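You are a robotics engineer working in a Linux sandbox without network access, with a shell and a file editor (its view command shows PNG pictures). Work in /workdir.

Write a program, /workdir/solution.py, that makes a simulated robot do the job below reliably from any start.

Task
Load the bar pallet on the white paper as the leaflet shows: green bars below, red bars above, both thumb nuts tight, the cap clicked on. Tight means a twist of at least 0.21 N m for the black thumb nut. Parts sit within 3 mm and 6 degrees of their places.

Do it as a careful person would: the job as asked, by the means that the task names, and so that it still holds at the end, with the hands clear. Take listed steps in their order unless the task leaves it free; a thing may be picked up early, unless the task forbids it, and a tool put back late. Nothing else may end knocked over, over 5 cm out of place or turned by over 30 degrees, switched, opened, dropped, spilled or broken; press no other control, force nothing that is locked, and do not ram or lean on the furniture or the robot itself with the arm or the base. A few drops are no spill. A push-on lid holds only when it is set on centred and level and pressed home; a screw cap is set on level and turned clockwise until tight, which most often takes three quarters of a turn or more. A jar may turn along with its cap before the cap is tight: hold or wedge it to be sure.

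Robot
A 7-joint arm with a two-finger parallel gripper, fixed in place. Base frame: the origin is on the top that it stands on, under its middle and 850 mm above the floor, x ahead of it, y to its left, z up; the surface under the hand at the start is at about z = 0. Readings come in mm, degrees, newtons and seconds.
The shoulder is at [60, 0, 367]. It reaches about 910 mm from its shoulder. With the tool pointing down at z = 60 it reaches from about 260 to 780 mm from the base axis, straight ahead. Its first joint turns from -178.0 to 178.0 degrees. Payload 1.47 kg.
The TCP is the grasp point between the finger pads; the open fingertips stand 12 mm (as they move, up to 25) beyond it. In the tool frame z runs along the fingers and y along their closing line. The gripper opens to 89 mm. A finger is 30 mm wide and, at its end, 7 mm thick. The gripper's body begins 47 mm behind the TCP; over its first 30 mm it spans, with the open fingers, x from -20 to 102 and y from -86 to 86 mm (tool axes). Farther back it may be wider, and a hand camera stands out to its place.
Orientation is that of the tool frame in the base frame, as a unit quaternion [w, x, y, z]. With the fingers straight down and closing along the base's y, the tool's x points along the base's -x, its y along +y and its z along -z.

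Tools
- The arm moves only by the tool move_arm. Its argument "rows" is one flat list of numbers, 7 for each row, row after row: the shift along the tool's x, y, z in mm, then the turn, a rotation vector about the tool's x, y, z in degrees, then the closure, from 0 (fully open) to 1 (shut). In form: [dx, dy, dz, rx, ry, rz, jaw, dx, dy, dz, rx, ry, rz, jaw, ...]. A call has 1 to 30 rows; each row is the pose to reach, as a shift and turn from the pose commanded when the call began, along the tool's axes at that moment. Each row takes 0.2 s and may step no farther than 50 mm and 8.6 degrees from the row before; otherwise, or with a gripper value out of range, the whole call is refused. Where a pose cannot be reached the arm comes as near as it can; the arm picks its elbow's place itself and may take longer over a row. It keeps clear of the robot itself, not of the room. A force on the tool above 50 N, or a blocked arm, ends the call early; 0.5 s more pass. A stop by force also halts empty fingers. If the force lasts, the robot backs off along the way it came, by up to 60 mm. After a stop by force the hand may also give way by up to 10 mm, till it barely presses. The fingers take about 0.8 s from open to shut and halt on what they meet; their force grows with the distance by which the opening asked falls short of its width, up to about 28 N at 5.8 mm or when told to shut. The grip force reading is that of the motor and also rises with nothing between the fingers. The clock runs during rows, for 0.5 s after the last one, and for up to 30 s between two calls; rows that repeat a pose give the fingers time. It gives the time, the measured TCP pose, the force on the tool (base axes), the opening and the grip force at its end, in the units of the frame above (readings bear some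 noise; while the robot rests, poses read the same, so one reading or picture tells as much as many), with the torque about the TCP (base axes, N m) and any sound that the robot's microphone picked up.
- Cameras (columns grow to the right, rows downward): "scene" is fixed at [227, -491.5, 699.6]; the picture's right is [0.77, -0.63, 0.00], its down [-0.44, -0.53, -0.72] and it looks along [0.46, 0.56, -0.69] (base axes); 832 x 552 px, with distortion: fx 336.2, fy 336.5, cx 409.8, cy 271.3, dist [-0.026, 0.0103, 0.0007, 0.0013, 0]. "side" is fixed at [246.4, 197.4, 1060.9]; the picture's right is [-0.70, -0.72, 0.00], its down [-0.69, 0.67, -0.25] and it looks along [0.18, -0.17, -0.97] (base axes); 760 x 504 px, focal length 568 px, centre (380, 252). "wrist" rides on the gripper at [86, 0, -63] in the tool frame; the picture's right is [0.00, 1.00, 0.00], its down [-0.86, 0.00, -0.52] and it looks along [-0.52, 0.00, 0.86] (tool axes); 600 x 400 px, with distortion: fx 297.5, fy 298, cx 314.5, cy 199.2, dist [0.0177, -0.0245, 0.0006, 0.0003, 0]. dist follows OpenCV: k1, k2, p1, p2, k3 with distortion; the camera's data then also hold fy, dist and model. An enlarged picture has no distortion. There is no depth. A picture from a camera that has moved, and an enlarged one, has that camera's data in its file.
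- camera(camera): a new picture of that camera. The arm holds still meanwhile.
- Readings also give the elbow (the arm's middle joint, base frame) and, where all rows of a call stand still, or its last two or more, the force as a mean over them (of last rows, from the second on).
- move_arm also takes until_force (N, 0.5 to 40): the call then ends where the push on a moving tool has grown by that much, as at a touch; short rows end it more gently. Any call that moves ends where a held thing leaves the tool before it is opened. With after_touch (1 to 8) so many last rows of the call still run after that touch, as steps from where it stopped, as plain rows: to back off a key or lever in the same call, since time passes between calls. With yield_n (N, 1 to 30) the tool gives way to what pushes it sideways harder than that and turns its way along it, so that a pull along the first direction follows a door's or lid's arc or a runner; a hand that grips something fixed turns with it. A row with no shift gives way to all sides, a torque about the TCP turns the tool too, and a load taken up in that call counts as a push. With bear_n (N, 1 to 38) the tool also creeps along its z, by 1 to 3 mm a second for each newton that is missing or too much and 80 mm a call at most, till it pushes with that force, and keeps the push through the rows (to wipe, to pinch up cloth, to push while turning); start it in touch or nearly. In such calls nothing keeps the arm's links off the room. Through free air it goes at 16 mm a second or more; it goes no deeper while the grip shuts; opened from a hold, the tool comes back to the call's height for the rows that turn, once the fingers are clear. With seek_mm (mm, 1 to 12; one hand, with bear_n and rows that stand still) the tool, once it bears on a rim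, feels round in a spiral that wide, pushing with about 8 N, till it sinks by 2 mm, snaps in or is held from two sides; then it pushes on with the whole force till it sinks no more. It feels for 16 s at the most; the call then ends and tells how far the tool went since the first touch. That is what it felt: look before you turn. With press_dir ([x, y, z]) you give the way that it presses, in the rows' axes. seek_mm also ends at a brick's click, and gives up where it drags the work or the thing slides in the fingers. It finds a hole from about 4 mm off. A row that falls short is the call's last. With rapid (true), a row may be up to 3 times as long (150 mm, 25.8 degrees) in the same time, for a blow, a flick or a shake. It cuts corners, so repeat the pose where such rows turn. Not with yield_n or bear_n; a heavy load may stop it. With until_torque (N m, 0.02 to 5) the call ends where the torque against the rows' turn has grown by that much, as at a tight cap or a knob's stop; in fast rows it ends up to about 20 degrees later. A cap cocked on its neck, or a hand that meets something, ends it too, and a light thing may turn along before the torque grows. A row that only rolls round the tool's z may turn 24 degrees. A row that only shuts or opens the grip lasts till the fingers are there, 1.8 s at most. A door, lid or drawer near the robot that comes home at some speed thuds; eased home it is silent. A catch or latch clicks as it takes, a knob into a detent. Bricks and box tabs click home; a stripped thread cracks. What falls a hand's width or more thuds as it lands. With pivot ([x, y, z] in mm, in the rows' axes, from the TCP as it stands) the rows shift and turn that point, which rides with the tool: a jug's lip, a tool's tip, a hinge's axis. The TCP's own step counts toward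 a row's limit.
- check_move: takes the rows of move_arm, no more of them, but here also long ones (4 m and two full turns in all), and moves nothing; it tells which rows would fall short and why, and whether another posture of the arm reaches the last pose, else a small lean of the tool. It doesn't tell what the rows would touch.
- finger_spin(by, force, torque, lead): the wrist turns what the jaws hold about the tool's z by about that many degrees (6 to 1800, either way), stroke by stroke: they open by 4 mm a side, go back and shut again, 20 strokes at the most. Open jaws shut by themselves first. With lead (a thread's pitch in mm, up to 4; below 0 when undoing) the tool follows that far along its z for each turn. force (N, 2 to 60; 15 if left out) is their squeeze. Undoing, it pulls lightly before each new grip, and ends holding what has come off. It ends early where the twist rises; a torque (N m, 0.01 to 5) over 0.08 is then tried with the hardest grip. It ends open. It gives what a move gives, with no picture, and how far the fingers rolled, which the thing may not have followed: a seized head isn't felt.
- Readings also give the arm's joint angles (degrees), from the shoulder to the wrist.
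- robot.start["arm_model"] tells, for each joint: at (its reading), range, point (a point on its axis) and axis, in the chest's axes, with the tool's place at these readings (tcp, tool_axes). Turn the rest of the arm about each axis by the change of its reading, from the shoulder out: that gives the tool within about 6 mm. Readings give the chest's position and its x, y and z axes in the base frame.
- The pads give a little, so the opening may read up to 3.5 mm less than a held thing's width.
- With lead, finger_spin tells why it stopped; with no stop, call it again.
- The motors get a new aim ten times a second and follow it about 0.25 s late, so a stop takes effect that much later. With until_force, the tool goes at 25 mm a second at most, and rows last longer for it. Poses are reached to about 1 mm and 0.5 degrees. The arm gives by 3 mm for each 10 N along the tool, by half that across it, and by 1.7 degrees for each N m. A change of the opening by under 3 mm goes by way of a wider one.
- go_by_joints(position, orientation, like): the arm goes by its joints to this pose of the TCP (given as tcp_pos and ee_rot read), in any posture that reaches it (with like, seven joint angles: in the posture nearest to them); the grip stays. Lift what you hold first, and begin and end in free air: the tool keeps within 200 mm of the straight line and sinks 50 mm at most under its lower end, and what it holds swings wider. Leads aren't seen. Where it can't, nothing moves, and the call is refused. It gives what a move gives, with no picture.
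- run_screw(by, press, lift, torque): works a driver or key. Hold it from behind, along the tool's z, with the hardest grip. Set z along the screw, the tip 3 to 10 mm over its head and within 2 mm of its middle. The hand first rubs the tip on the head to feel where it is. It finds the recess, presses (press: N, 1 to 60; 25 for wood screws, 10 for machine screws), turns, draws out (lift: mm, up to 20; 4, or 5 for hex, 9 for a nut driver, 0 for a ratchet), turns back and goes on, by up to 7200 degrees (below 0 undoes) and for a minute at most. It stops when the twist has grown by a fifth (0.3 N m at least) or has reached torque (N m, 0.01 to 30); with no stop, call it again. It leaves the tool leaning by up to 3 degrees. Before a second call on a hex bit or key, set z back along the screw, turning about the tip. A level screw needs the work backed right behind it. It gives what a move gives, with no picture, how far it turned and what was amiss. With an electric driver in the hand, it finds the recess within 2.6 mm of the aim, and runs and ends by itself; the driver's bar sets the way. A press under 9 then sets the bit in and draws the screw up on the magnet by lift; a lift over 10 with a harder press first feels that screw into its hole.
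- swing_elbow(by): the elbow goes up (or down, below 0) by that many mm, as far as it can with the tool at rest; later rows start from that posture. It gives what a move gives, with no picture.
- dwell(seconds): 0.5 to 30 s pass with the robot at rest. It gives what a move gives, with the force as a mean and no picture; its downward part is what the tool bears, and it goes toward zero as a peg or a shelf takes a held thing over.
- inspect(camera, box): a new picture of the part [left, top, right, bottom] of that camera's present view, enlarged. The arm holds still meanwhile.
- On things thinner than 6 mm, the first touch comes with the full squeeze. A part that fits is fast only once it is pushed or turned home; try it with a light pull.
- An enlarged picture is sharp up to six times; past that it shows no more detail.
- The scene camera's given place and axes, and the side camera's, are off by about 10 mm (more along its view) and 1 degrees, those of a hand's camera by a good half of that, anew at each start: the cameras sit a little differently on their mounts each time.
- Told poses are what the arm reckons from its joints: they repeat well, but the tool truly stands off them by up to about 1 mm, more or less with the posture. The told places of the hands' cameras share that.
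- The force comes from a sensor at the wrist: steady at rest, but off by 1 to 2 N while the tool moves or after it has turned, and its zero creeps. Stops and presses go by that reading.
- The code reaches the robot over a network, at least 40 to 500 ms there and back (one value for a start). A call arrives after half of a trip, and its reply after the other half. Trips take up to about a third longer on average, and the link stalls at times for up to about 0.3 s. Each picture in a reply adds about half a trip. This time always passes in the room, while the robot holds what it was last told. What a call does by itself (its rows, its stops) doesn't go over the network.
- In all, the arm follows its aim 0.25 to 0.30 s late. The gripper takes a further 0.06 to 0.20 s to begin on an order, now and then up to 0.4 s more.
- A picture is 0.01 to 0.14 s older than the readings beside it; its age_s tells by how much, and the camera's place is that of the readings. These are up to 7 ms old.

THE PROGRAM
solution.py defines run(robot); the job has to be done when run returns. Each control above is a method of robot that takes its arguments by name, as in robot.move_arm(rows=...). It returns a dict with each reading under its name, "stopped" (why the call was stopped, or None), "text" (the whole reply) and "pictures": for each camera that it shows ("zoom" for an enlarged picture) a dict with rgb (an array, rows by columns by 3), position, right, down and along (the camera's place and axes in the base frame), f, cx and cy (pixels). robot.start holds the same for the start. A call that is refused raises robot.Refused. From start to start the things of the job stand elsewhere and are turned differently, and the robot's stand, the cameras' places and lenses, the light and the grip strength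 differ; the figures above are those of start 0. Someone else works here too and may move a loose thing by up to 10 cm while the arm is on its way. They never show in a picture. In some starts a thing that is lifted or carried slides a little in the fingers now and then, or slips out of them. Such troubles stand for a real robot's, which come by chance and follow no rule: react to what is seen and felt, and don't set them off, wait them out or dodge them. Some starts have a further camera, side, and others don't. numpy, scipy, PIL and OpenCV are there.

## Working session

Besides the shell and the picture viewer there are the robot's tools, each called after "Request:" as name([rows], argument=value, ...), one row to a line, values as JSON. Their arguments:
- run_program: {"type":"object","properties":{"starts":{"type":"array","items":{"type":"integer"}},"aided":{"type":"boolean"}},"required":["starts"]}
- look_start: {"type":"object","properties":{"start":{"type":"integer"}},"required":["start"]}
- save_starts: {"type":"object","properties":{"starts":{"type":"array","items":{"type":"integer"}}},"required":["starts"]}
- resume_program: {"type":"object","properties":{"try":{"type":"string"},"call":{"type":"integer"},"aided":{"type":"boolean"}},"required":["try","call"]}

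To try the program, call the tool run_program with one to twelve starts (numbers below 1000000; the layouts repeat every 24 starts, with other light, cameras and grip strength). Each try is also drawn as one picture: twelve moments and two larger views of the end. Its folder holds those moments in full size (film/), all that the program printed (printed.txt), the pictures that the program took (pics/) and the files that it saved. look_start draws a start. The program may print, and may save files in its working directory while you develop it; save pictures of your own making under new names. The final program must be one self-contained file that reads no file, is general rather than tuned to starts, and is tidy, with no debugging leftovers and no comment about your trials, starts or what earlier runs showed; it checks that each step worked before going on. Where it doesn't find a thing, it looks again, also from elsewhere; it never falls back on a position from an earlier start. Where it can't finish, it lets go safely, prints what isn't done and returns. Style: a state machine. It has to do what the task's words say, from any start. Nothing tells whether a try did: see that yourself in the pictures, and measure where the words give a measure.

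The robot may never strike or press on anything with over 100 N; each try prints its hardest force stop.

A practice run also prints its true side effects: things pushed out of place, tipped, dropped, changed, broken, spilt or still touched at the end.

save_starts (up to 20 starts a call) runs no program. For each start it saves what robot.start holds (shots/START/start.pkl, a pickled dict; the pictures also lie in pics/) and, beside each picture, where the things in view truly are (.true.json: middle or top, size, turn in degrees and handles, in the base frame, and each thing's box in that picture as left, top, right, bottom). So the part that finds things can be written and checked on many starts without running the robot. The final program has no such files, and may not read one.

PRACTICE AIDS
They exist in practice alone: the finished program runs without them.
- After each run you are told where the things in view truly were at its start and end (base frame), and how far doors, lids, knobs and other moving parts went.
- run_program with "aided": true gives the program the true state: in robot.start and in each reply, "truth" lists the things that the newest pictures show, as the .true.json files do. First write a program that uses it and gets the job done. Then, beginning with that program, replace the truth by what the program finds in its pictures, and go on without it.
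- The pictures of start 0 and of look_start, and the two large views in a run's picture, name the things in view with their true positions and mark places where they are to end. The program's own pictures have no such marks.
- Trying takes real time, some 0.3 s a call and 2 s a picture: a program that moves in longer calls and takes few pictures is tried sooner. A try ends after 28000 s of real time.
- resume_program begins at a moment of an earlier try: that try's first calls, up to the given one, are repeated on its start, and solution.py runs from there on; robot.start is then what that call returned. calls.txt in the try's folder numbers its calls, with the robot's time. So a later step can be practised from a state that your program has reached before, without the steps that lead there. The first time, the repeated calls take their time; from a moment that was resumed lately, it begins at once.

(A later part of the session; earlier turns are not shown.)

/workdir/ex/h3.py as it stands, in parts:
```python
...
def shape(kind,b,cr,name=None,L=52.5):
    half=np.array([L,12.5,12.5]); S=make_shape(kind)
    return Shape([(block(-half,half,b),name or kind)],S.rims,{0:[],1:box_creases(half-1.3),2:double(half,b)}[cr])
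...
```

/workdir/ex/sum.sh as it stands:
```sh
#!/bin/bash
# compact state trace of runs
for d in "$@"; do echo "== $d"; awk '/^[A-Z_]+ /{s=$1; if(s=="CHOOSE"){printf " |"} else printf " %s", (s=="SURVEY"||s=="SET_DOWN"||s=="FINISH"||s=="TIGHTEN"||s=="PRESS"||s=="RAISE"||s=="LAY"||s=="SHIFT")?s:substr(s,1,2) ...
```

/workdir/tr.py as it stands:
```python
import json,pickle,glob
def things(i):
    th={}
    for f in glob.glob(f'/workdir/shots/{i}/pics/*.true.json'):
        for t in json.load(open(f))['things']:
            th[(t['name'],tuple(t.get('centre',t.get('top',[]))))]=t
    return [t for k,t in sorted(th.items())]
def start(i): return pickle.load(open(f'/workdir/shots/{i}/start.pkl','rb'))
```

```bash
cd /workdir && sed -n 1,330p src/70_job.py
```

```text
# ---------------------------------------------------------------- the job

SURVEY_HEIGHT = 380.0
SURE = 0.55  # the share of a part's outline that has to lie on edges
SNUG_TORQUE = 0.2
NUT_TORQUES = (0.37, 0.35, 0.32)
THREAD_PITCH = 1.5
SPIRALS = ((0.7, 2.0), (1.5, 3.2))


class State(enum.Enum):
    SURVEY = enum.auto()    # look over the whole work area
    CHOOSE = enum.auto()    # choose the leaflet's next part and a grasp
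    RAISE = enum.auto()     # lift a pallet that has tipped over
    LAY = enum.auto()       # and lay it down on the paper
    SHIFT = enum.auto()     # move a pallet that stands too near the robot
    APPROACH = enum.auto()  # look closely at the part
    PICK = enum.auto()
    SET_DOWN = enum.auto()  # put it down for a better grip
    ALIGN = enum.auto()     # bring its hole over the pin
    INSERT = enum.auto()
    TIGHTEN = enum.auto()
    PRESS = enum.auto()
    CHECK = enum.auto()     # let go and see that it sits
    FINISH = enum.auto()
    END = enum.auto()


def distinct(parts):
    """The best sighting of each part."""
    kept = []
    for part in sorted(parts, key=lambda p: -p.share):
        if not any(other.kind == part.kind and overlap(part.kind, other.pose, part.pose) for other in kept):
            kept.append(part)
    return kept


class Job:
    """The state machine: each state has its method, which returns the next state."""

    def __init__(self, robot):
        self.arm = Arm(robot)
        self.chain = self.arm.chain
        self.bench = Bench(self.chain)
        self.target = self.grasp = self.held = self.pin = self.goal = None
        self.way = None  # by which the pallet was raised
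        self.clicked = False
        self.barred = []  # tool poses that didn't work
        self.tries = collections.Counter()  # visits to each state since the last part was seated

    def run(self):
        state = State.SURVEY
        while state is not State.END:
            self.tries[state] += 1
            if self.tries[state] > (4 if state is State.SURVEY else 14):
                state = State.FINISH
            state = getattr(self, "on_" + state.name.lower())()

    # Moving about

    def go(self, goal):
        """Travel through free air. Large turns are made over the middle of the work area."""
        joints = self.chain.posture(goal)
        if joints is None:
            return False
        if abs(joints[6] - self.arm.joints[6]) > 60:
            for place, roll in ((self.arm.aim[:3, 3], self.arm.joints[6]), (goal[:3, 3], joints[6])):
                free = self.bench.open_air(place)
                if gap(free, place) > 25:
                    stop = hand_down((*free[:2], max(free[2], 200)), self.chain.bearing(free) - np.clip(roll, -160, 160))
                    self.arm.travel(stop, self.chain.posture(stop))
        return self.arm.travel(goal, joints)

    def rise(self):
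        """Draw the hand back along the fingers to the cruising height."""
        if self.arm.aim[2, 3] < CRUISE - 30:
            self.arm.move(backed_off(self.arm.aim), step=25)

    def holding(self):
        return self.held is not None and abs(self.arm.opening - GRIP[self.target.kind][0]) < 5

    def lost(self):
        """The part has left the fingers: look for it."""
        self.held = None
        self.arm.grip(GRIP[self.target.kind][2])
        self.arm.shift(max(CRUISE - self.arm.aim[2, 3], 10) * UP, step=20)
        return State.SURVEY

    # Looking

    def look_from(self, station, side, height=SURVEY_HEIGHT):
        self.go(hand_down((*station[:2], height), self.chain.bearing(station) + side))
        return self.arm.look()

    def sightings(self, view, known, cover):
        """The parts that a picture may show. Small ones count only once they have been enlarged."""
        bench, found, hunches = self.bench, [], 0
        for part in detect(view, HALF, cover):
            if self.chain.radius(part.middle) > 840 or bench.in_stack(part):
                continue
            if part.kind in ROUND:
                if any(other.kind == part.kind and gap(other.middle, part.middle) < 15 for other in known):
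                    continue
                if part.share < 0.55:
                    if part.kind != bench.next_step()[0] or bench.beyond(part.middle) > 100 or hunches == 3:
                        continue
                    hunches += 1
                close = [self.arm.zoom(view, part.middle, 70)]
                part = fit_level(part.kind, part.pose, close)
                part = part if part.share > 0.8 else fit_askew(part, close)
            if part.share > 0.3 or part.kind in ROUND:
                found.append(part)
        return found

    def look_round(self, station, looks, views, seen):
        for side, height in looks:
            views.append(self.look_from(station, side, height))
            seen += self.sightings(views[-1], seen, self.bench.cover())

    def move_over_bars(self):
        """Bring the hand above the bars, as the fixed cameras show them."""
        arm = self.arm
        leads = [pose[:3, 3] for view in arm.fixed_views() for kind in BARS for pose in guess(view, kind)[:5]]
        leads = [lead for lead in leads if self.chain.radius(lead) < 760] or [arm.aim[:3, 3]]
        station = self.chain.within(np.median(leads, 0), 330, 480)
        self.bench.stations = [station]
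        for place in (arm.aim[:3, 3], station):
            arm.move(frame((*place[:2], SURVEY_HEIGHT), arm.aim[:3, :3]))

    def calibrate(self, views, seen):
        """Find how the hand camera really sits, from parts that it saw from several sides."""
        rough_mount(seen)
        parts = [Part(part.kind, part.pose) for part in distinct(seen) if part.share > 0.62 and part.kind not in ROUND]
        for reach in (5, 3) if parts else ():
            fit_together(parts, views, (8, 8, 3, 0.7, 0.7, 3), reach, mount_slack=(5, 5, 5, 0.7, 0.7, 0.7))

    def find_pallet(self, views, seen):
        """Find the pallet in the pictures, and any of the leaflet's next parts that already sits on it."""
        bench = self.bench
        if not (bench.seated and self.see_pallet(views, [])):
            pallets = [fit_level("pallet", first.pose, views) for first in distinct(seen) if first.kind == "pallet"]
            pallets = [part for part in pallets if part.share > 0.65 and part.agreed > 0.35 and part.score > 150]
            bench.pallet = max(pallets, key=lambda p: p.score, default=None) or find_tipped_pallet(views) or bench.pallet
        kind, pins = bench.next_step()
        for pin in pins if bench.pallet and not bench.tipped() and kind not in ROUND else ():
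            part = fit(kind, bench.seat(kind, pin), views, (1, 1, 2, 0.5, 0.5, 2), 3, cover=bench.cover())
            if part.share > SURE and part.agreed > 0.4 and alike(part.pose, bench.seat(kind, pin), 4, 5):
                bench.seated.append((kind, pin))

    def take_stock(self, views, seen):
        """Keep the sightings of loose parts on which the pictures agree."""
        bench, cover, parts = self.bench, self.bench.cover(), []
        for first in distinct([part for part in seen if part.kind != "pallet"]):
            if first.kind in ROUND:
                part = fit(first.kind, first.pose, views + first.views, (8, 8, 6, 1, 1, 1), 8, cover=cover)
                sure = first.share + part.agreed > (1.48 if self.tries[State.SURVEY] < 3 else 1.2)
            else:
                part = fit_level(first.kind, first.pose, views, cover)
                if part.share < SURE and first.kind == bench.next_step()[0]:
                    part = fit_askew(part, first.views + [v for v in views if v is not first.views[0]], cover)
                sure = part.share > SURE and part.agreed > 0.35
            if sure and not bench.in_stack(part):
                parts.append(part)
        bench.loose = distinct(parts)
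        for part in bench.loose + [bench.pallet]:
            bench.widen(part)
        bench.grounds = [Ground(view, [part.points for part in bench.loose + [bench.pallet]]) for view in views]

    def look_closely(self, view):
        """Bring up to date the loose parts that a close picture shows; returns the target if it is there."""
        bench, target, cover = self.bench, self.target, self.bench.cover()
        kind, views = target.kind, [view]
        found = [part for part in distinct(detect(view, {kind, *BARS}, cover)) if part.share > 0.3
                 and gap(part.middle, view.eye) < 260 and bench.beyond(part.middle) < 130 and not bench.in_stack(part)]
        near = [part for part in found if part.kind == kind and gap(part.middle, target.middle) < 25]
        if kind in ROUND:
            views = [self.arm.zoom(view, (near + [target])[0].middle, 70)]
        options = [fit(kind, pose, views, (5, 5, 2.5, 0.7, 0.7, 0.1 if kind in ROUND else 3), 4, cover=cover)
                   for pose in [part.pose for part in near] + [target.pose]]
        part = max(options, key=lambda p: p.share + (0.1 if p is options[0] else 0))
        if kind in ROUND:
            part = right_way_round(part, views, (5, 5, 3, 0.7, 0.7, 0.7))
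        if (near or part.share > 0.3) and (part.share < (0.8 if kind in ROUND else SURE) or tilt_of(part.pose) > 4):
            self.arm.shift(30 * UP + 45 * unit(bench.open_air(part.middle) - part.middle + (0.1, 0, 0)) * (1, 1, 0))
            views.append(self.arm.look())
            if kind in ROUND:
                views[-1] = self.arm.zoom(views[-1], part.middle, 80)
            part = fit_askew(fit(kind, part.pose, views, (5, 5, 3, 0.7, 0.7, 2), 4, cover=cover), views, cover)
        found = [other for other in found if other.share > (0.8 if other.kind in ROUND else SURE) and other not in near]
        there = part.share > (0.68 if kind in ROUND else 0.45)
        found += [part] * bool(there)
        bench.loose = found + [old for old in bench.loose if old is not target and not any(
            new.kind == old.kind and overlap(old.kind, old.pose, new.pose) for new in found)]
        return part if there else None

    def see_held(self, view):
        """Measure how the part sits in the fingers, also if it has slid or turned in them."""
        tool, kind = self.arm.pose, self.target.kind
        expected, axes = tool @ self.held, tool[:3, :3]
        views = [self.arm.zoom(view, expected[:3, 3], 60) if kind in ROUND else view]
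        part = fit(kind, expected, views, (4, 0.8, 3, 0.3, 0.3, 0.4), 5, axes, shape=HELD_SHAPE[kind])
        settled = part.share > (0.88 if kind in BARS else 0.7)
        slides = [(0, 0)] if settled else itertools.product((0, -10, 10), (0, -9, 9, -20, 20, -35, 35, -60, 60))
        pad = tool @ frame((0, 0, 18))
        starts = [pad @ frame((x, 0, 0), turn((0, pitch, 0))) @ inverse(pad) @ expected for x, pitch in slides]
        starts += [upside_down(part)] if kind in ROUND else []
        free = max((fit(kind, pose, views, (8, 1, 6, 3, 8, 2), 7, axes, shape=part.shape) for pose in starts),
                   key=lambda p: p.score)
        if free.score > part.score + 0.07 * abs(free.score) and not alike(free.pose, part.pose, 3, 2):
            part = free
        if part.share > 0.4:
            self.held = inverse(tool) @ part.pose
        return part

    def see_pallet(self, views, others):
        """Measure where the pallet stands, also if it has been moved; returns whether it was seen."""
        bench, known = self.bench, self.bench.pallet.pose
        in_front = [part.corners for part in others]

        def fitted(pose, reach, shape=None):
            cover = in_front + [carry(pose @ inverse(known), corners) for corners in bench.cover()]
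            return fit("pallet", pose, views, (6, 6, 0.1, 0.05, 0.05, 3), reach, cover=cover, shape=shape)

        pallet = fitted(known, 5)
        if pallet.agreed < 0.75:
            loaded = loaded_shape(bench.seated)
            starts = [pose if pose[:3, 0] @ known[:3, 0] > 0 else half_turn(pose) for pose in guess(views[-1], "pallet")]
            starts = [shifted(pose, (known[2, 3] - pose[2, 3]) * UP) for pose in starts if gap(pose, known) < 130]
            starts += [known @ frame((x, y, 0)) for x in (-40, -20, 0, 20, 40) for y in (-20, 0, 20)]
            starts += [known @ flat(x, 0, 0, yaw) @ frame((-x, 0, 0)) for x in (-82, 0, 82) for yaw in (-22, -11, 11, 22)]
            rough = sorted((fitted(pose, 12, loaded) for pose in starts), key=lambda p: -p.score)[:4]
            best = max((fitted(part.pose, 4, loaded) for part in [pallet] + rough), key=lambda p: p.score)
            pallet = fitted(best.pose, 3)
        if pallet.share > 0.5:
            bench.pallet = pallet
            bench.widen(pallet)
        return pallet.share > 0.5

    def see_on_pin(self, view, expected):
        """The part on its pin, about so far above its seat; None if it isn't there."""
        kind, seat = self.target.kind, self.bench.seat(self.target.kind, self.pin)
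        views = [self.arm.zoom(view, seat[:3, 3] + expected * UP, 70) if kind in ROUND else view]
        slack = (0.7, 0.7, 6, 0.5, 0.5, 0.1 if kind in ROUND else 3)
        part = max((fit(kind, shifted(seat, lift * UP), views, slack, 4) for lift in (expected, expected + 5, 0)),
                   key=lambda p: p.share)
        return part if part.share > 0.35 and gap(part.middle, seat) < 3.5 else None

    # The states

    def on_survey(self):
        bench, views, seen = self.bench, [], []
        first = not bench.stations
        if first:
            self.move_over_bars()
        else:
            self.arm.grip(FULL_OPENING)
        left, right = ((90, -90), (0, 165), (45, -135), (135, -45))[(self.tries[State.SURVEY] - 1) % 4]
        self.look_round(bench.stations[0], [(left, SURVEY_HEIGHT), (right, SURVEY_HEIGHT)], views, seen)
        for kinds in (("pallet",), PLATES):
            places = [part for part in seen if part.kind in kinds and part.share > 0.65]
            if places:
                bench.stations[1:] = [self.chain.within(max(places, key=lambda p: p.share).middle, 330, 520)]
                break
        looks = [(right, SURVEY_HEIGHT), (right, 210), (left, 210), (left, SURVEY_HEIGHT)]
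        self.look_round(bench.stations[-1], looks, views, seen)
        if not bench.seated:
            self.calibrate(views, seen)
        self.find_pallet(views, seen)
        if bench.pallet is None:
            return State.SURVEY
        self.take_stock(views, seen)
        return State.CHOOSE

    def choose_among(self, parts):
        """Make the part with the best grasp the target; returns whether any can be gripped."""
        best = np.inf
        for part in sorted(parts, key=lambda p: abs(self.chain.radius(p.middle) - 420)):
            cost, grasp = self.bench.plan(part, self.arm.aim, self.barred, best - 0.5)
            if grasp is not None:
                best, self.grasp, self.target = cost, grasp, part
        return best < np.inf

    def on_choose(self):
        bench = self.bench
        kind, pins = bench.next_step()
        if kind is None:
            return State.FINISH
        bench.berth = bench.find_berth()
        if bench.berth is not None and self.choose_among(bench.lying_at(bench.berth, 14)):
            return State.APPROACH
        if bench.tipped():
            return State.SURVEY if bench.berth is None else State.RAISE
        if bench.berth is not None and self.tries[State.SHIFT] < 3:
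            return State.SHIFT
        bench.berth = None
        parts = [part for part in bench.loose if part.kind == kind]
        for part, pin in itertools.product(parts, pins) if kind == "nut" or self.clicked else ():
            if gap(part.middle, bench.seat(kind, pin)) < 7 and part.middle[2] > bench.seat(kind, pin)[2, 3] - 8:
                self.target, self.pin = part, pin
                bench.loose.remove(part)
                return State.TIGHTEN if kind == "nut" else State.CHECK
        in_the_way = [part for part in parts if overlap("pallet", bench.pallet.pose, part.pose)]
        if self.choose_among(in_the_way) or self.choose_among([part for part in parts if part not in in_the_way]):
            return State.APPROACH
        self.barred = []
        return State.SURVEY

    def on_raise(self):
        arm, bench = self.arm, self.bench
        self.target, self.way = bench.pallet, bench.raising()
        if self.way is None or not self.go(self.way[0] @ frame((0, 0, -90))):
            return State.SURVEY
        pallet = fit("pallet", bench.pallet.pose, [arm.look()] + bench.pallet.views, (3, 3, 2, 2, 2, 2), 3)
        if fit("pallet", pallet.pose, pallet.views[:1], (2, 2, 2, 1, 1, 1), 4).share < 0.4:
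            return State.SURVEY
        bench.pallet = pallet
        self.way = bench.raising() or self.way
        arm.grip(GRIP["pallet"][1])
        if arm.move(self.way[0] @ frame((0, 0, -40)), step=12) and arm.move(self.way[0], step=5, until_force=6):
            arm.grip(0)
            self.held = inverse(self.way[-2]) @ shifted(
                hinged(pallet.pose @ bench.edge_side(), 90 - tilt_of(pallet.pose), PALLET_TOP), 8 * UP)
            if arm.follow(self.way[1:-1]) and arm.move(self.way[-1], step=10, swing=2) and self.holding():
                return State.LAY
            self.put_back()
        return self.lost()

    def put_back(self):
        """Lean the pallet back on to its pins."""
        if self.arm.opening > 5 and self.arm.move(self.way[-2], step=5, until_force=10):
```

```bash
cd /workdir && sed -n 330,640p src/70_job.py
```

```text
        if self.arm.opening > 5 and self.arm.move(self.way[-2], step=5, until_force=10):
            self.arm.follow(self.way[-3::-1])

    def look_past_pallet(self):
        """See the ground that the pallet hid, from several places because its pins are in the way."""
        arm, bench = self.arm, self.bench
        for step in (1, 0, -1):
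            arm.move(self.way[-1] @ self.held @ frame((32 * step, 0, 25 * step)) @ inverse(self.held), step=12)
            view, pose = arm.look(), arm.pose @ self.held @ bench.edge_side()
            cover = [carry(pose, SHAPE["pallet"].corners)] + [carry(pose, drum(x, y, [(6, 0), (6, z)])) for x, y, z in PINS]
            for part in distinct(self.sightings(view, bench.loose, cover)):
                if part.kind != "pallet" and part.share > 0.8 and bench.beyond(part.middle) < 0:
                    bench.loose = distinct(bench.loose + [part])
            bench.grounds.append(Ground(view, cover + [part.points for part in bench.loose]))

    def on_lay(self):
        arm, bench = self.arm, self.bench
        self.look_past_pallet()
        spin = 180 * (self.held[0, 0] < 0)
        berth = next((pose for pose in bench.berths(bench.home, 480, True) if bench.can_lay(pose, spin)), None)
        if berth is None or not self.holding():
            self.put_back()
            return self.lost()
        base = berth @ bench.edge_side()
        tool = hinged(base, LANDING) @ inverse(self.held)
        if gap(berth, bench.home) > 80:
            self.go(hand_down((*self.chain.within(berth[:3, 3], 380, 640)[:2], arm.aim[2, 3]), yaw_of(tool)))
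        if arm.move(over_landing(base, tool), step=8, swing=3) and arm.move(shifted(tool, 12 * UP), step=5, until_force=8):
            arm.move(shifted(tool, -10 * UP), step=2, until_force=5)
        early = arm.pose[2, 3] - tool[2, 3]
        if early > 14 and self.holding():
            arm.move(over_landing(base, tool), step=8)
            arm.move(self.way[-1], step=8, swing=3)
            self.put_back()
        if early > 14 or not self.holding():
            return self.lost()
        self.held = None
        arm.grip(GRIP["pallet"][2])
        arm.follow(letting_down(shifted(base, early * base[:3, 1]), spin))
        self.rise()
        bench.pallet = Part("pallet", berth)
        self.tries[State.SURVEY] = 0
        return State.SURVEY

    def on_shift(self):
        arm, bench = self.arm, self.bench
        grip = bench.pin_grip(bench.berth)
        first = bench.pallet.pose
        if not (self.go(backed_off(first @ grip)) and self.see_pallet([arm.look()], [])):
            return State.SURVEY
        if not alike(first, bench.pallet.pose, 8, 4):
            return State.CHOOSE
        arm.grip(36)
        tool = bench.pallet.pose @ grip
        if arm.move(shifted(tool, 45 * UP), step=15) and arm.move(tool, step=5, until_force=6):
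            arm.grip(0)
        if 5 < arm.opening < 14:
            goal = shifted(bench.berth @ grip, first[2, 3] * UP)
            lift = 7 if gap(goal, tool) < 45 else 110
            arm.shift(lift * UP, step=3, until_force=16)
            if lift > 50:
                outside = shifted(goal, 45 * heading(self.chain.bearing(goal[:3, 3])) + 45 * UP)
                self.go(shifted(outside, 65 * UP))
                arm.move(outside, step=5, until_force=8)
            arm.move(shifted(goal, (arm.aim[2, 3] - goal[2, 3]) * UP), step=4, swing=1.5, until_force=15)
            arm.move(shifted(goal, -4 * UP), step=3, until_force=5)
            pose = arm.pose @ inverse(grip)
            bench.pallet = Part("pallet", flat(*pose[:2, 3], first[2, 3], yaw_of(pose)))
        arm.grip(36)
        self.rise()
        return State.CHOOSE if self.see_pallet([arm.look()], []) else State.SURVEY

    def on_approach(self):
        arm = self.arm
        tool = self.target.pose @ self.grasp
        if arm.opening < GRIP[self.target.kind][1] - 8:
            arm.grip(GRIP[self.target.kind][1])
        if not self.go(backed_off(tool)):
            self.barred.append(tool)
            return State.CHOOSE
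        hover = arm.aim
        part = self.look_closely(arm.look())
        grasp = self.bench.plan(part, hover, self.barred)[1] if part else None
        if grasp is None:
            return State.CHOOSE
        self.target, self.grasp = part, grasp
        if not alike(backed_off(part.pose @ grasp), arm.aim, 30, 16) and not self.go(backed_off(part.pose @ grasp)):
            self.barred.append(part.pose @ grasp)
            return State.CHOOSE
        return State.PICK

    def on_pick(self):
        arm, part = self.arm, self.target
        tool = part.pose @ self.grasp
        arm.set_opening(GRIP[part.kind][1])
        if not alike(backed_off(tool), arm.aim, 8, 3):
            arm.move(backed_off(tool))
        if arm.move(tool @ frame((0, 0, -42)), step=25) and arm.can_move(tool):
            arm.move(tool, step=5, until_force=7)
        off = carry(inverse(tool), arm.pose[:3, 3])
        if alike(arm.pose, tool, 3.5, 2):
            arm.grip(0)
            self.held = frame(-off * (1, 0, 1)) @ inverse(self.grasp)
        if not self.holding():
            self.held = None
            if self.tries[State.PICK] > 1:
                self.barred.append(tool)
            arm.grip(GRIP[part.kind][1])
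            self.rise()
            return State.APPROACH if self.tries[State.PICK] % 4 else State.SURVEY
        self.bench.loose.remove(part)
        if overlap("pallet", self.bench.pallet.pose, part.pose) and not arm.shift(12 * UP, step=2, until_force=8):
            self.barred.append(tool)
            return self.lost()
        arm.move(arm.aim @ frame((0, 0, -30)), step=12)
        way_out = self.bench.way_out(Part(part.kind, arm.aim @ self.held))
        if way_out.any():
            arm.shift(way_out, step=15)
        self.rise()
        return State.ALIGN if self.bench.berth is None else State.SET_DOWN

    def on_set_down(self):
        arm, bench, kind = self.arm, self.bench, self.target.kind
        if not self.holding():
            return self.lost()
        visit = self.tries[State.SET_DOWN]
        view = self.look_from(bench.stations[visit // 2 % len(bench.stations) - 1], 90 * (-1) ** visit, 300)
        if not self.holding():
            return self.lost()
        part = self.see_held(view)
        places = bench.resting_places(kind, self.held, bench.grounds + [Ground(view, [part.corners])])
        places = [tool for tool in places if not any(alike(tool, other, 70, 30) for other in self.barred)]
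        tool = next((tool for tool in places[:4] if self.go(backed_off(tool)) or not self.holding()), None)
        if tool is None or not self.holding():
            return State.SET_DOWN
        if not (arm.can_move(tool) and arm.move(shifted(tool, 40 * UP), step=25)):
            self.barred.append(tool)
            self.rise()
            return State.SET_DOWN
        if arm.move(shifted(tool, 8 * UP), step=5, until_force=5):
            arm.move(shifted(tool, -6 * UP), step=2, until_force=4)
        if not self.holding():
            return self.lost()
        if arm.pose[2, 3] - tool[2, 3] > 14:
            self.barred.append(tool)
            self.rise()
            return State.SET_DOWN
        pose = arm.pose @ self.held
        if kind not in ROUND or tilt_of(pose) < 35:
            pose = flat(*pose[:2, 3], arm.pose[2, 3] - tool[2, 3] + HALF[kind][2], yaw_of(pose) * (kind not in ROUND))
        bench.loose.append(Part(kind, pose))
        self.held = None
        arm.grip(GRIP[kind][1])
        self.rise()
        return State.CHOOSE

    def on_align(self):
        arm, bench, kind = self.arm, self.bench, self.target.kind
        if not self.holding():
            return self.lost()
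        if not square(kind, inverse(self.held)):
            return State.SET_DOWN
        cost, self.pin, goal = bench.placing(kind, self.held, bench.next_step()[1], bench.obstacles())
        if cost == np.inf:
            return State.SET_DOWN
        hover = hover_over(goal, kind, self.held)
        if kind in PLATES:
            hover = bench.beside(hover)
        if not (alike(hover, arm.aim, 30, 16) or self.go(shifted(hover, 20 * UP))) or not arm.move(hover):
            return State.SET_DOWN if self.tries[State.ALIGN] % 3 == 0 else State.ALIGN
        view = arm.look()
        if not self.holding():
            return self.lost()
        part = self.see_held(view)
        if part.share < 0.4:
            return State.SET_DOWN
        if not self.see_pallet([view], [part]):
            view = self.look_from(bench.stations[-1], 90 * (-1) ** self.tries[State.ALIGN])
            self.see_pallet([view], [Part(kind, arm.pose @ self.held)])
            return State.ALIGN
        seat = bench.seat(kind, self.pin)
        if kind in ROUND:
            seat = seat @ flat(0, 0, 0, yaw_of(inverse(seat) @ part.pose))
        self.goal = seat @ inverse(self.held)
        if not (alike(self.goal, goal, 7, 3) and square(kind, inverse(self.held))):
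            return State.ALIGN
        return State.INSERT if kind not in PLATES or arm.move(hover_over(self.goal, kind, self.held)) else State.ALIGN

    def on_insert(self):
        arm, kind, goal = self.arm, self.target.kind, self.goal
        entry = PINS[0 if kind in PLATES else self.pin][2] - self.bench.seat(kind, self.pin)[2, 3] + HALF[kind][2]
        arm.move(shifted(goal, (entry + 5) * UP), step=8)
        height, stalls = np.inf, 0
        for attempt in range(6):
            push = 4 if kind in ROUND else 11 if attempt else 7
            fast = kind not in ROUND and arm.aim[2, 3] > goal[2, 3] + 9
            touched = fast and not arm.move(shifted(goal, 6 * UP), step=5, until_force=push)
            touched = touched or not arm.move(shifted(goal, -5 * UP), step=2, until_force=push)
            if not self.holding():
                return self.lost()
            before, height = height, arm.pose[2, 3] - goal[2, 3]
            stalls = stalls + 1 if before - height < 3 else 0
            if not touched or height > entry + 4:
                break
            if kind in ROUND and height < entry - 3:
                return State.TIGHTEN if kind == "nut" else State.PRESS
            if kind not in ROUND and (abs(height) < 3.5 or (stalls and height < entry - 2 * HALF[kind][2] - 3)):
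                return State.CHECK
            if stalls == len(SPIRALS):
                break
            arm.wiggle(*SPIRALS[stalls])
            arm.shift(3.4 * UP)
        return self.draw_off()

    def draw_off(self):
        """Lift the part off the pin for another try; one that binds is let go, so as not to drag the pallet."""
        arm = self.arm
        lift = hover_over(self.goal, self.target.kind, self.held)[2, 3] - arm.aim[2, 3]
        arm.shift(min(lift, 4) * UP)
        return State.ALIGN if arm.shift(max(lift - 4, 1) * UP, step=5, until_force=9) else State.CHECK

    def on_tighten(self):
        """Turn the nut down, gripping it anew each time at the height at which it is seen."""
        arm, bench = self.arm, self.bench
        self.held, height, tight = None, 8.0, False
        for _ in range(8):
            seat = bench.seat("nut", self.pin)[:3, 3]
            arm.grip(GRIP["nut"][1])
            if gap(arm.aim, seat) < 10:
                arm.unwind(WOUND)
            arm.shift(25 * UP)
            grip = hand_down((0, 0, tip_reach(GRIP["nut"][0]) - 4), self.chain.bearing(seat) - WOUND)
            self.go(shifted(grip, seat + (height + 28) * UP))
            view = arm.look()
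            self.see_pallet([view], [Part("nut", frame(seat + height * UP))])
            nut = self.see_on_pin(view, height)
            if nut is None:
                return self.lost()
            height = nut.middle[2] - seat[2]
            if tight and height < 2:
                return State.CHECK
            arm.move(shifted(grip, bench.seat("nut", self.pin)[:3, 3] + height * UP), step=5, until_force=7)
            snug = arm.spin(np.clip(360 * height / THREAD_PITCH + 400, 400, 1500), SNUG_TORQUE, THREAD_PITCH)
            height = max(height - arm.reading.get("fingers rolled", 0) / 360 * THREAD_PITCH, 0)
            # The last strokes are short, because little more than this twist turns the pallet along.
            tight = snug and any(arm.spin(12, torque) for torque in NUT_TORQUES)
        return State.FINISH

    def on_press(self):
        arm = self.arm
        arm.heard = ""
        for push in (24, 32, 39):
            arm.move(shifted(self.goal, -14 * UP), step=2, until_force=push)
            if "snap" in arm.heard or "click" in arm.heard:
                self.clicked = True
                arm.shift((arm.pose[2, 3] - arm.aim[2, 3]) * UP)
                return State.CHECK
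            arm.shift(3 * UP)
        arm.shift(30 * UP, step=8)
        return State.ALIGN

    def on_check(self):
        arm, bench, kind = self.arm, self.bench, self.target.kind
        self.held = None
        if arm.opening < GRIP[kind][2] - 2:
            arm.grip(GRIP[kind][2])
        arm.shift(max(CRUISE - arm.aim[2, 3], 10) * UP, step=20)
        seat = bench.seat(kind, self.pin)
        if gap(arm.aim, seat) > 70:
            self.go(hand_down((*seat[:2, 3], CRUISE), self.chain.bearing(seat[:3, 3]) + 90))
        view = arm.look()
        self.see_pallet([view], [Part(kind, seat)])
        part = self.see_on_pin(view, 0)
        if part is None or abs(part.middle[2] - bench.seat(kind, self.pin)[2, 3]) > (3 if kind in ROUND else 7):
            return State.TIGHTEN if part and kind == "nut" else State.SURVEY
        bench.seated.append((kind, self.pin))
        self.barred = []
        self.tries.clear()
        return State.CHOOSE

    def on_finish(self):
        """Let go of anything still held, draw the hand clear and tell how far the job got."""
        arm = self.arm
        if self.holding() and self.target.kind == "pallet":
            self.put_back()
            self.lost()
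        if self.holding():
            self.on_set_down()
        if self.holding():
            arm.shift(-arm.aim[2, 3] * UP, step=5, until_force=5)
            arm.grip(GRIP[self.target.kind][1])
        if arm.aim[2, 3] < 220:
            arm.shift((220 - arm.aim[2, 3]) * UP, step=25)
        missing = collections.Counter(kind for kind, _, pins in LEAFLET for pin in pins
                                      if (kind, pin) not in self.bench.seated)
        if missing:
            print("Not done. Still to put on:", ", ".join(f"{count} x {kind}" for kind, count in missing.items()))
        else:
            print("Done: the pallet is loaded, both nuts are tight and the cap has clicked on.")
        return State.END


def run(robot):
    Job(robot).run()
```

```bash
cd /workdir && ls runs/018_start45 runs/018_start45/film runs/018_start45/pics | head -80; ls tmp | head -50; cat ex/b1.py ex/b2.py ex/stop1.py ex/debug.py
```

```text
runs/018_start45:
calls.txt
film
film.png
log.txt
pics
printed.txt
solution.py
views.pkl

runs/018_start45/film:
00_0s.png
01_14s.png
02_35s.png
03_52s.png
04_83s.png
05_101s.png
06_120s.png
07_144s.png
08_185s.png
09_218s.png
10_267s.png
11_308s.png

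runs/018_start45/pics:
000_scene.json
000_scene.png
000_side.json
000_side.png
000_wrist.json
000_wrist.png
001_scene.json
001_scene.png
002_side.json
002_side.png
008_wrist.json
008_wrist.png
009_zoom.json
009_zoom.png
011_zoom.json
011_zoom.png
015_wrist.json
015_wrist.png
016_zoom.json
016_zoom.png
020_wrist.json
020_wrist.png
021_zoom.json
021_zoom.png
022_zoom.json
022_zoom.png
023_zoom.json
023_zoom.png
027_wrist.json
027_wrist.png
032_wrist.json
032_wrist.png
036_wrist.json
036_wrist.png
037_zoom.json
037_zoom.png
042_wrist.json
042_wrist.png
054_wrist.json
054_wrist.png
058_wrist.json
058_wrist.png
062_wrist.json
062_wrist.png
078_wrist.json
078_wrist.png
079_zoom.json
079_zoom.png
080_zoom.json
080_zoom.png
084_wrist.json
084_wrist.png
088_wrist.json
088_wrist.png
091_wrist.json
a.png
b.png
bench_014_start12.pkl
bench_014_start16.pkl
bench_014_start21.pkl
bench_014_start6.pkl
bench_014_start8.pkl
bench_016_start14.pkl
e.py
e1.py
edit.py
m_scene_0.png
m_scene_12.png
m_side_0.png
m_side_12.png
m_wrist_0.png
m_wrist_12.png
map0.png
map1.png
o1.txt
resume.py
src_012
tip.png
import sys,glob; sys.path.insert(0,'/workdir'); sys.path.insert(0,'/workdir/ex')
from dev import *
from c1 import survey_of
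def make(d):
    V,M,old=survey_of('runs/'+d); seen=[p for v in V for p in detect(v,[k for k in HALF if k not in ROUND]) if p.share>.3 and gap(p.middle,(60,0))<840]
    rough_mount(seen)
    parts=[Part(p.kind,p.pose) for p in distinct(seen) if p.share>.62]
    for reach in (5,3): fit_together(parts,V,(8,8,3,.7,.7,3),reach,mount_slack=(5,5,5,.7,.7,.7))
    n=int(d.split('start')[1]); b=Bench(Chain(start(n%24)))
    P=[p for p in parts if p.kind=='pallet' and p.share>.65 and p.score>150]
    b.pallet=max(P,key=lambda p:p.score) if P else find_tipped_pallet(V)
    b.loose=[p for p in parts if p.kind!='pallet' and p.share>.55 and p.agreed>.35]+[Part(k,frame(c)) for k in ROUND for c in truth(n,k)]
    pickle.dump((M,b.pallet.pose,[(p.kind,p.pose) for p in b.loose]),open('tmp/bench_%s.pkl'%d,'wb'))
def load(d):
    if not os.path.exists('tmp/bench_%s.pkl'%d): make(d)
    M0,pp,lo=pickle.load(open('tmp/bench_%s.pkl'%d,'rb')); V,M,_=survey_of('runs/'+d); M[:]=M0
    b=Bench(Chain(start(int(d.split('start')[1])%24))); b.pallet=Part('pallet',pp); b.loose=[Part(*a) for a in lo]
    for p in b.loose+[b.pallet]: b.widen(p)
    b.stations=[np.array([400,-50,0.]),np.array([400,200,0.])]
    b.grounds=[Ground(v,[p.points for p in b.loose+[b.pallet]]) for v in V]
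    return b,V
def picture(b,poses):
    g=np.stack([*np.meshgrid(np.arange(40,640,1.5),np.arange(450,-150,-1.5)),np.zeros((400,400))],-1)
    room,sight,white=np.stack([x.at(g) for x in b.grounds],1); free=room>5; bl=(sight>9).any(0)&~free.any(0)
    w=(white*free).sum(0)/np.maximum(free.sum(0),1); im=np.dstack([np.clip(np.exp(w)-16,0,255)]*3).astype(np.uint8); im[~free.any(0)]=(120,40,0); im[bl]=(0,0,200)
    px=lambda p:np.c_[(p[:,0]-40)/1.5,(450-p[:,1])/1.5].astype(np.int32)
    cv2.rectangle(im,*map(tuple,px(PLATE).tolist()),(0,200,255))
    for p in b.loose: cv2.polylines(im,[cv2.convexHull(px(p.corners))],True,(255,0,255))
    for T,c in zip(poses,((0,255,0),(255,255,0),(0,255,255))):
        cv2.polylines(im,[cv2.convexHull(px(Part('pallet',T).corners))],True,c)
        for q in px(carry(T,PINS)): cv2.circle(im,tuple(q.tolist()),3,c)
    return im
RUNS=['014_start6','014_start8','014_start12','014_start16','014_start21','016_start14']
if __name__=='__main__':
    ims=[]
    for d in RUNS:
        b,V=load(d); t=time.time(); B=b.berths(b.grounds,.4); print(d,b.pallet.middle.round(),round(yaw_of(b.pallet.pose)),round(tilt_of(b.pallet.pose)),'->',B[0][:2,3].round(),round(yaw_of(B[0])),[p.kind for p in b.lying_at(B[0],14)],'%.1fs'%(time.time()-t),flush=True)
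        ims.append(picture(b,B[:1]))
    mont(ims,'tmp/a.png',3)
import sys; sys.path.insert(0,'/workdir'); sys.path.insert(0,'/workdir/ex')
from dev import *
from b1 import *
ims=[]
for d in RUNS:
    b,V=load(d); t=time.time(); B=b.find_berth(); t1=time.time()-t
    print(d,b.pallet.middle.round(),round(yaw_of(b.pallet.pose)),'->',B is not None and (B[:2,3].round(),round(yaw_of(B)),[p.kind for p in b.lying_at(B,14)]),'%.1fs'%t1,flush=True)
    poses=[B] if B is not None else []
    if b.tipped():
        w=b.raising(); 0 and print('   raise',w and (w[0][:3,3].round(),round(180-tilt_of(w[0])),round(yaw_of(w[0])),b.chain.posture(w[0]).round(),w[-2][:3,3].round(),w[-1][:3,3].round()))
        for spin in (0,180):
            B2=next((p for p in b.berths(b.home,480) if b.can_lay(p,spin)),None); print("   final",spin,"%.0fs"%(time.time()-t),B2 is not None and (B2[:2,3].round(),round(yaw_of(B2))))
            if B2 is not None: poses.append(B2)
    ims.append(picture(b,poses))
mont(ims,'tmp/a.png',3)

_oc=Job.on_choose
def _choose(self):
    r=_oc(self)
    if r is State.APPROACH and self.bench.berth is None: L('TEST END'); return State.FINISH
    return r
Job.on_choose=_choose

# ---- development log (not part of the final program)
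import pickle as _pk, time as _time
np.set_printoptions(suppress=True,precision=1,linewidth=200)
_LOG=open('log.txt','w'); _N=[0]; _VIEWS=[]
def L(*a): print(' '.join(map(str,a)).replace('np.float64',''),file=_LOG,flush=True)
def P6(T): return np.r_[T[:3,3],turn_of(T)].round(1)
def PD(T): return '%s y%.1f t%.1f'%(T[:3,3].round(1),yaw_of(T),min(tilt_of(T),180-tilt_of(T)))
class _Spy:
    def __init__(s,r): s.r=r; s.start=r.start; s.Refused=r.Refused; s.pic=0
    def __getattr__(s,n):
        f=getattr(s.r,n)
        def g(**k):
            try: r=f(**k)
            except s.r.Refused as e: L('   #',_N[0],n,'REFUSED',str(e)[:150]); raise
            _N[0]+=1
            if n in('camera','inspect'): L('   #%d'%_N[0],n,k); return r
            if n=='check_move':
                if 'every row' not in r['text']: L('   #%d'%_N[0],'check',r['text'][:200])
                return r
            if n=='dwell': return r
            if n=='move_arm' and len(k['rows'])==210 and len(k)==1: k=dict(k,wig=1)
            kk={a:b for a,b in k.items() if a not in('rows','position','orientation','like','press_dir')}
            extra={a:b for a,b in r.items() if not a.startswith('stopped') and a not in('stopped','text','t','tcp_pos','ee_rot','force','torque','opening','grip_force','joint angles','elbow','chest position','chest axes','pictures','truth','stops so far','mean force',"joints allow a turn about the tool's z of")}
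            L('   #%d %.0fs'%(_N[0],r['t']),n[:6],np.array(r['tcp_pos']),'F',np.array(r['force']),'o',r['opening'],kk or '',np.array(r['joint angles']).round().astype(int) if n in('go_by_joints','finger_spin') else '',('STOP '+r['stopped'].replace('the force on the tool changed by as much as was asked; the commanded pose now lies on the ro','touch')[:70]) if r['stopped'] else '',extra or '')
            return r
        return g
def _wrap(name):
    full='on_'+name if name.upper() in State.__members__ else name
    f=getattr(Job,full)
    def g(self,*a,**k):
        if name.upper() in State.__members__: L(name.upper(),self.target.kind if self.target else '')
        t=_time.process_time(); r=f(self,*a,**k)
        b=self.bench
        if name=='survey':
            L('  mount',P6(self.arm.mount).tolist(),'pallet',b.pallet and (PD(b.pallet.pose),round(b.pallet.share,2),round(b.pallet.score)))
            for p in b.loose: L('   ',p.kind,PD(p.pose),round(p.share,2),round(p.agreed,2))
        if name in('choose','approach') and r in(State.APPROACH,State.PICK) and self.target and self.grasp is not None: L('  target',self.target.kind,PD(self.target.pose),round(self.target.share,2),'tool',PD(self.target.pose@self.grasp),'cpu %.1f'%(_time.process_time()-t))
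        if name in('choose','lay') and b.berth is not None: L('  berth',PD(b.berth),'pallet',PD(b.pallet.pose),'cpu %.1f'%(_time.process_time()-t))
        if name=='see_held' and r: L('  held',P6(self.held@hand_down((0,0,0),0 if self.held[0,0]>0 else 180)) if self.target.kind not in ROUND else (self.held[:3,3].round(1),self.held[:3,2].round(3).tolist()),round(r.share,2))
        if name=='see_pallet': L('  pallet',r,PD(b.pallet.pose),round(b.pallet.share,2))
        if name=='align' and r is State.INSERT: L('  pin',self.pin,'goal',PD(self.goal))
        if name=='see_on_pin': L('  on pin',r and round(r.middle[2]-b.seat(self.target.kind,self.pin)[2,3],1),r and (round(r.share,2),carry(inverse(b.seat(self.target.kind,self.pin)),r.middle)[:2].round(1).tolist()))
        if name=='check':
            _pk.dump(dict(mount=self.arm.mount,bench={k:[(p.kind,p.pose,p.share) for p in v] if k=='loose' else (v.kind,v.pose,v.share) if k=='pallet' else v for k,v in vars(b).items() if k not in('chain','grounds')}),open('state%d.pkl'%_N[0],'wb'))
        return r
    setattr(Job,full,g)
for _n in [s.name.lower() for s in State if s.name!='END']+['see_held','see_pallet','see_on_pin']: _wrap(_n)
_look=Arm.look
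def _look2(self,box=None):
    v=_look(self,box); _VIEWS.append((_N[0],v.tool,v.opening,v.mount.copy())); _pk.dump(_VIEWS,open('views.pkl','wb')); return v
Arm.look=_look2
_run=run
def run(robot):
    try: _run(_Spy(robot))
    except Exception:
        import traceback; L(traceback.format_exc()); raise
```

View /workdir/tmp/tip.png

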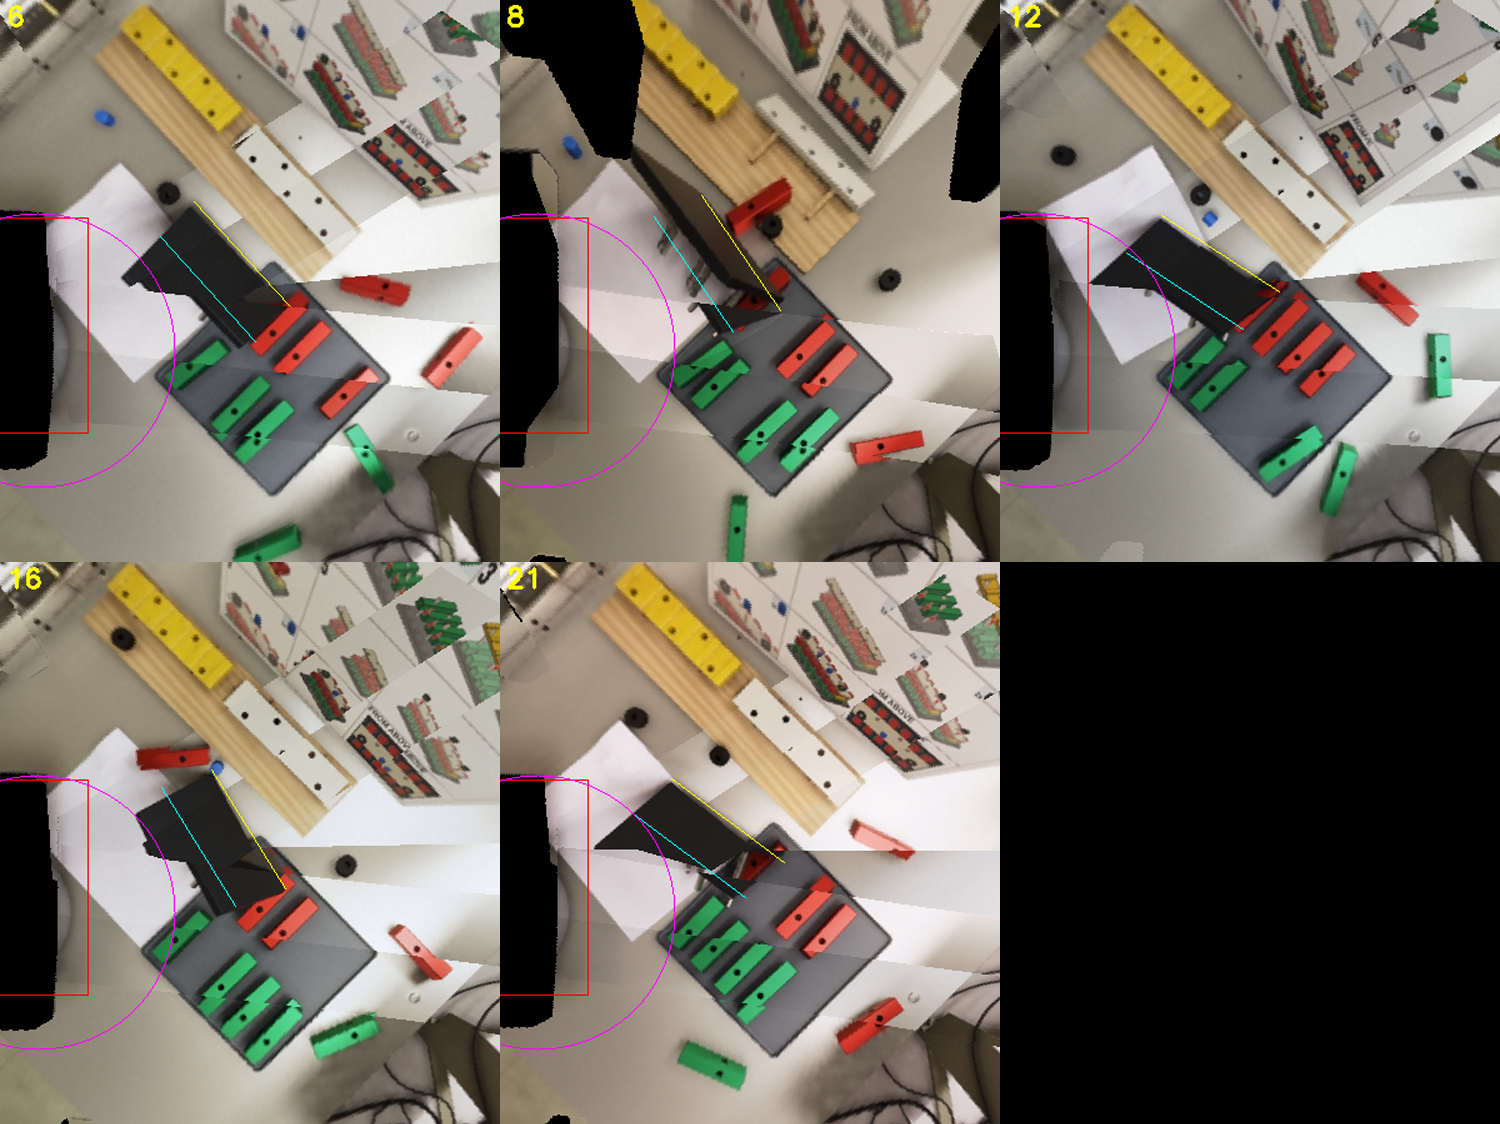

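```bash
cd /workdir && cat mont.py dev.py | head -90; python3 - <<'E'
import cv2
a=cv2.imread('runs/018_start30/pics/000_scene.png'); 
import os
b=cv2.imread('runs/018_start45/pics/000_side.png')
a=cv2.resize(a,None,fx=1.1,fy=1.1); b=cv2.resize(b,(int(b.shape[1]*a.shape[0]/b.shape[0]),a.shape[0]))
import numpy as np
cv2.imwrite('tmp/b.png',np.hstack([a,b]))
E
ex/sum.sh runs/018*
```

```text
import cv2,sys,numpy as np
def mont(files,out,cols=3,sc=1.0,label=True):
    ims=[]
    for f in files:
        im=cv2.imread(f) if isinstance(f,str) else f
        im=cv2.resize(im,None,fx=sc,fy=sc,interpolation=cv2.INTER_AREA if sc<1 else cv2.INTER_CUBIC)
        if label and isinstance(f,str): cv2.putText(im,f.split('/')[-1][:14],(3,14),0,0.45,(0,255,255),1)
        ims.append(im)
    h=max(i.shape[0] for i in ims); w=max(i.shape[1] for i in ims)
    ims=[cv2.copyMakeBorder(im,0,h-im.shape[0],0,w-im.shape[1],0) for im in ims]
    while len(ims)%cols: ims.append(np.zeros_like(ims[0]))
    cv2.imwrite(out,np.vstack([np.hstack(ims[r:r+cols]) for r in range(0,len(ims),cols)]))
if __name__=='__main__':
    mont(sys.argv[4:],sys.argv[1],int(sys.argv[2]),float(sys.argv[3]))
import glob,json,pickle,sys,os,time
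import numpy as np, cv2
from mont import mont
from tr import things,start
for _f in sorted(glob.glob('/workdir/src/*.py')): exec(compile(open(_f).read(),_f,'exec'))
np.set_printoptions(suppress=True,precision=2,linewidth=170)
def loadpic(f):
    p=json.load(open(f.replace('.png','.json'))); p['rgb']=cv2.imread(f)[...,::-1]; return p
def draw(view,parts,sc=1,cover=(),text=True):
    im=cv2.resize(np.clip(view.rgb,0,255).astype(np.uint8)[...,::-1].copy(),None,fx=sc,fy=sc,interpolation=cv2.INTER_CUBIC)
    H=view.heights(cover)
    for part in parts:
        pts,px,n,c=outline(SHAPE[part.kind],part.pose,view,H)
        if len(px)==0: continue
        o,cl=find_edges(view,px,n,c,2.0)
        for p,nn,oo,k in zip(px,n,o,cl):
            q=((p+.5)*sc-.5); cv2.circle(im,(int(round(q[0])),int(round(q[1]))),0 if sc<1.5 else 1,(255,255,0) if abs(oo)<1.0 and k>.2 else (255,0,255),-1)
        if text:
            q=px.min(0)*sc; cv2.putText(im,'%s%d'%(part.kind[0],part.share*100),(int(q[0]),int(q[1])+8),0,.4,(0,255,255),1)
    return im
KN={'green':'green anodised bar','red':'red anodised bar','nut':'black thumb nut','cap':'blue cap','strap':'white strap','divider':'yellow divider','pallet':'bar pallet'}
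def truth(i,kind):
    T=things(i%24); r=[np.array(t['centre']) for t in T if t['name']==KN[kind]]
    if kind=='pallet' and not r:
        d=[t for t in T if t['name']=='yellow divider'][0]; r=[carry(flat(*d['centre'][:2],0,d['yaw']),[163,-295,0])]
    return r
def runviews(d):
    """dict call-number -> View for the wrist pictures of a run"""
    V=pickle.load(open(d+'/views.pkl','rb')); fs=sorted(f for f in glob.glob(d+'/pics/*.png') if ('wrist' in f or 'zoom' in f) and not os.path.basename(f).startswith('000'))
    fs=fs[-len(V):] if len(fs)>len(V) else fs
    M=V[-1][3].copy()
    return {n:View(loadpic(f),M,tool,op) for (n,tool,op,m),f in zip(V,fs)}
== runs/018_start25
 SURVEY |r AP PI SET_DOWN | SHIFT |g TE FINISH
== runs/018_start30
 SURVEY |n AP PI SET_DOWN | RAISE LAY SURVEY | RAISE SURVEY |n AP PI SET_DOWN | RAISE LAY SURVEY | RAISE FINISH
== runs/018_start32
 SURVEY | RAISE LAY~ SURVEY |g AP PI AP |g AP PI SET_DOWN | RAISE LAY SURVEY | RAISE LAY SURVEY | RAISE LAY FINISH
== runs/018_start36
 SURVEY |n AP PI SET_DOWN SURVEY |n AP PI SET_DOWN | RAISE LAY SURVEY | RAISE LAY SURVEY |c AP PI SET_DOWN | RAISE LAY FINISH
== runs/018_start38
 SURVEY | SHIFT |g TE FINISH
== runs/018_start40
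 SURVEY |r AP PI SET_DOWN | RAISE LAY SURVEY | RAISE LAY SURVEY | RAISE LAY!50N SURVEY | FINISH
== runs/018_start45
 SURVEY | RAISE LAY SURVEY | RAISE SURVEY | RAISE SURVEY | RAISE FINISH
```

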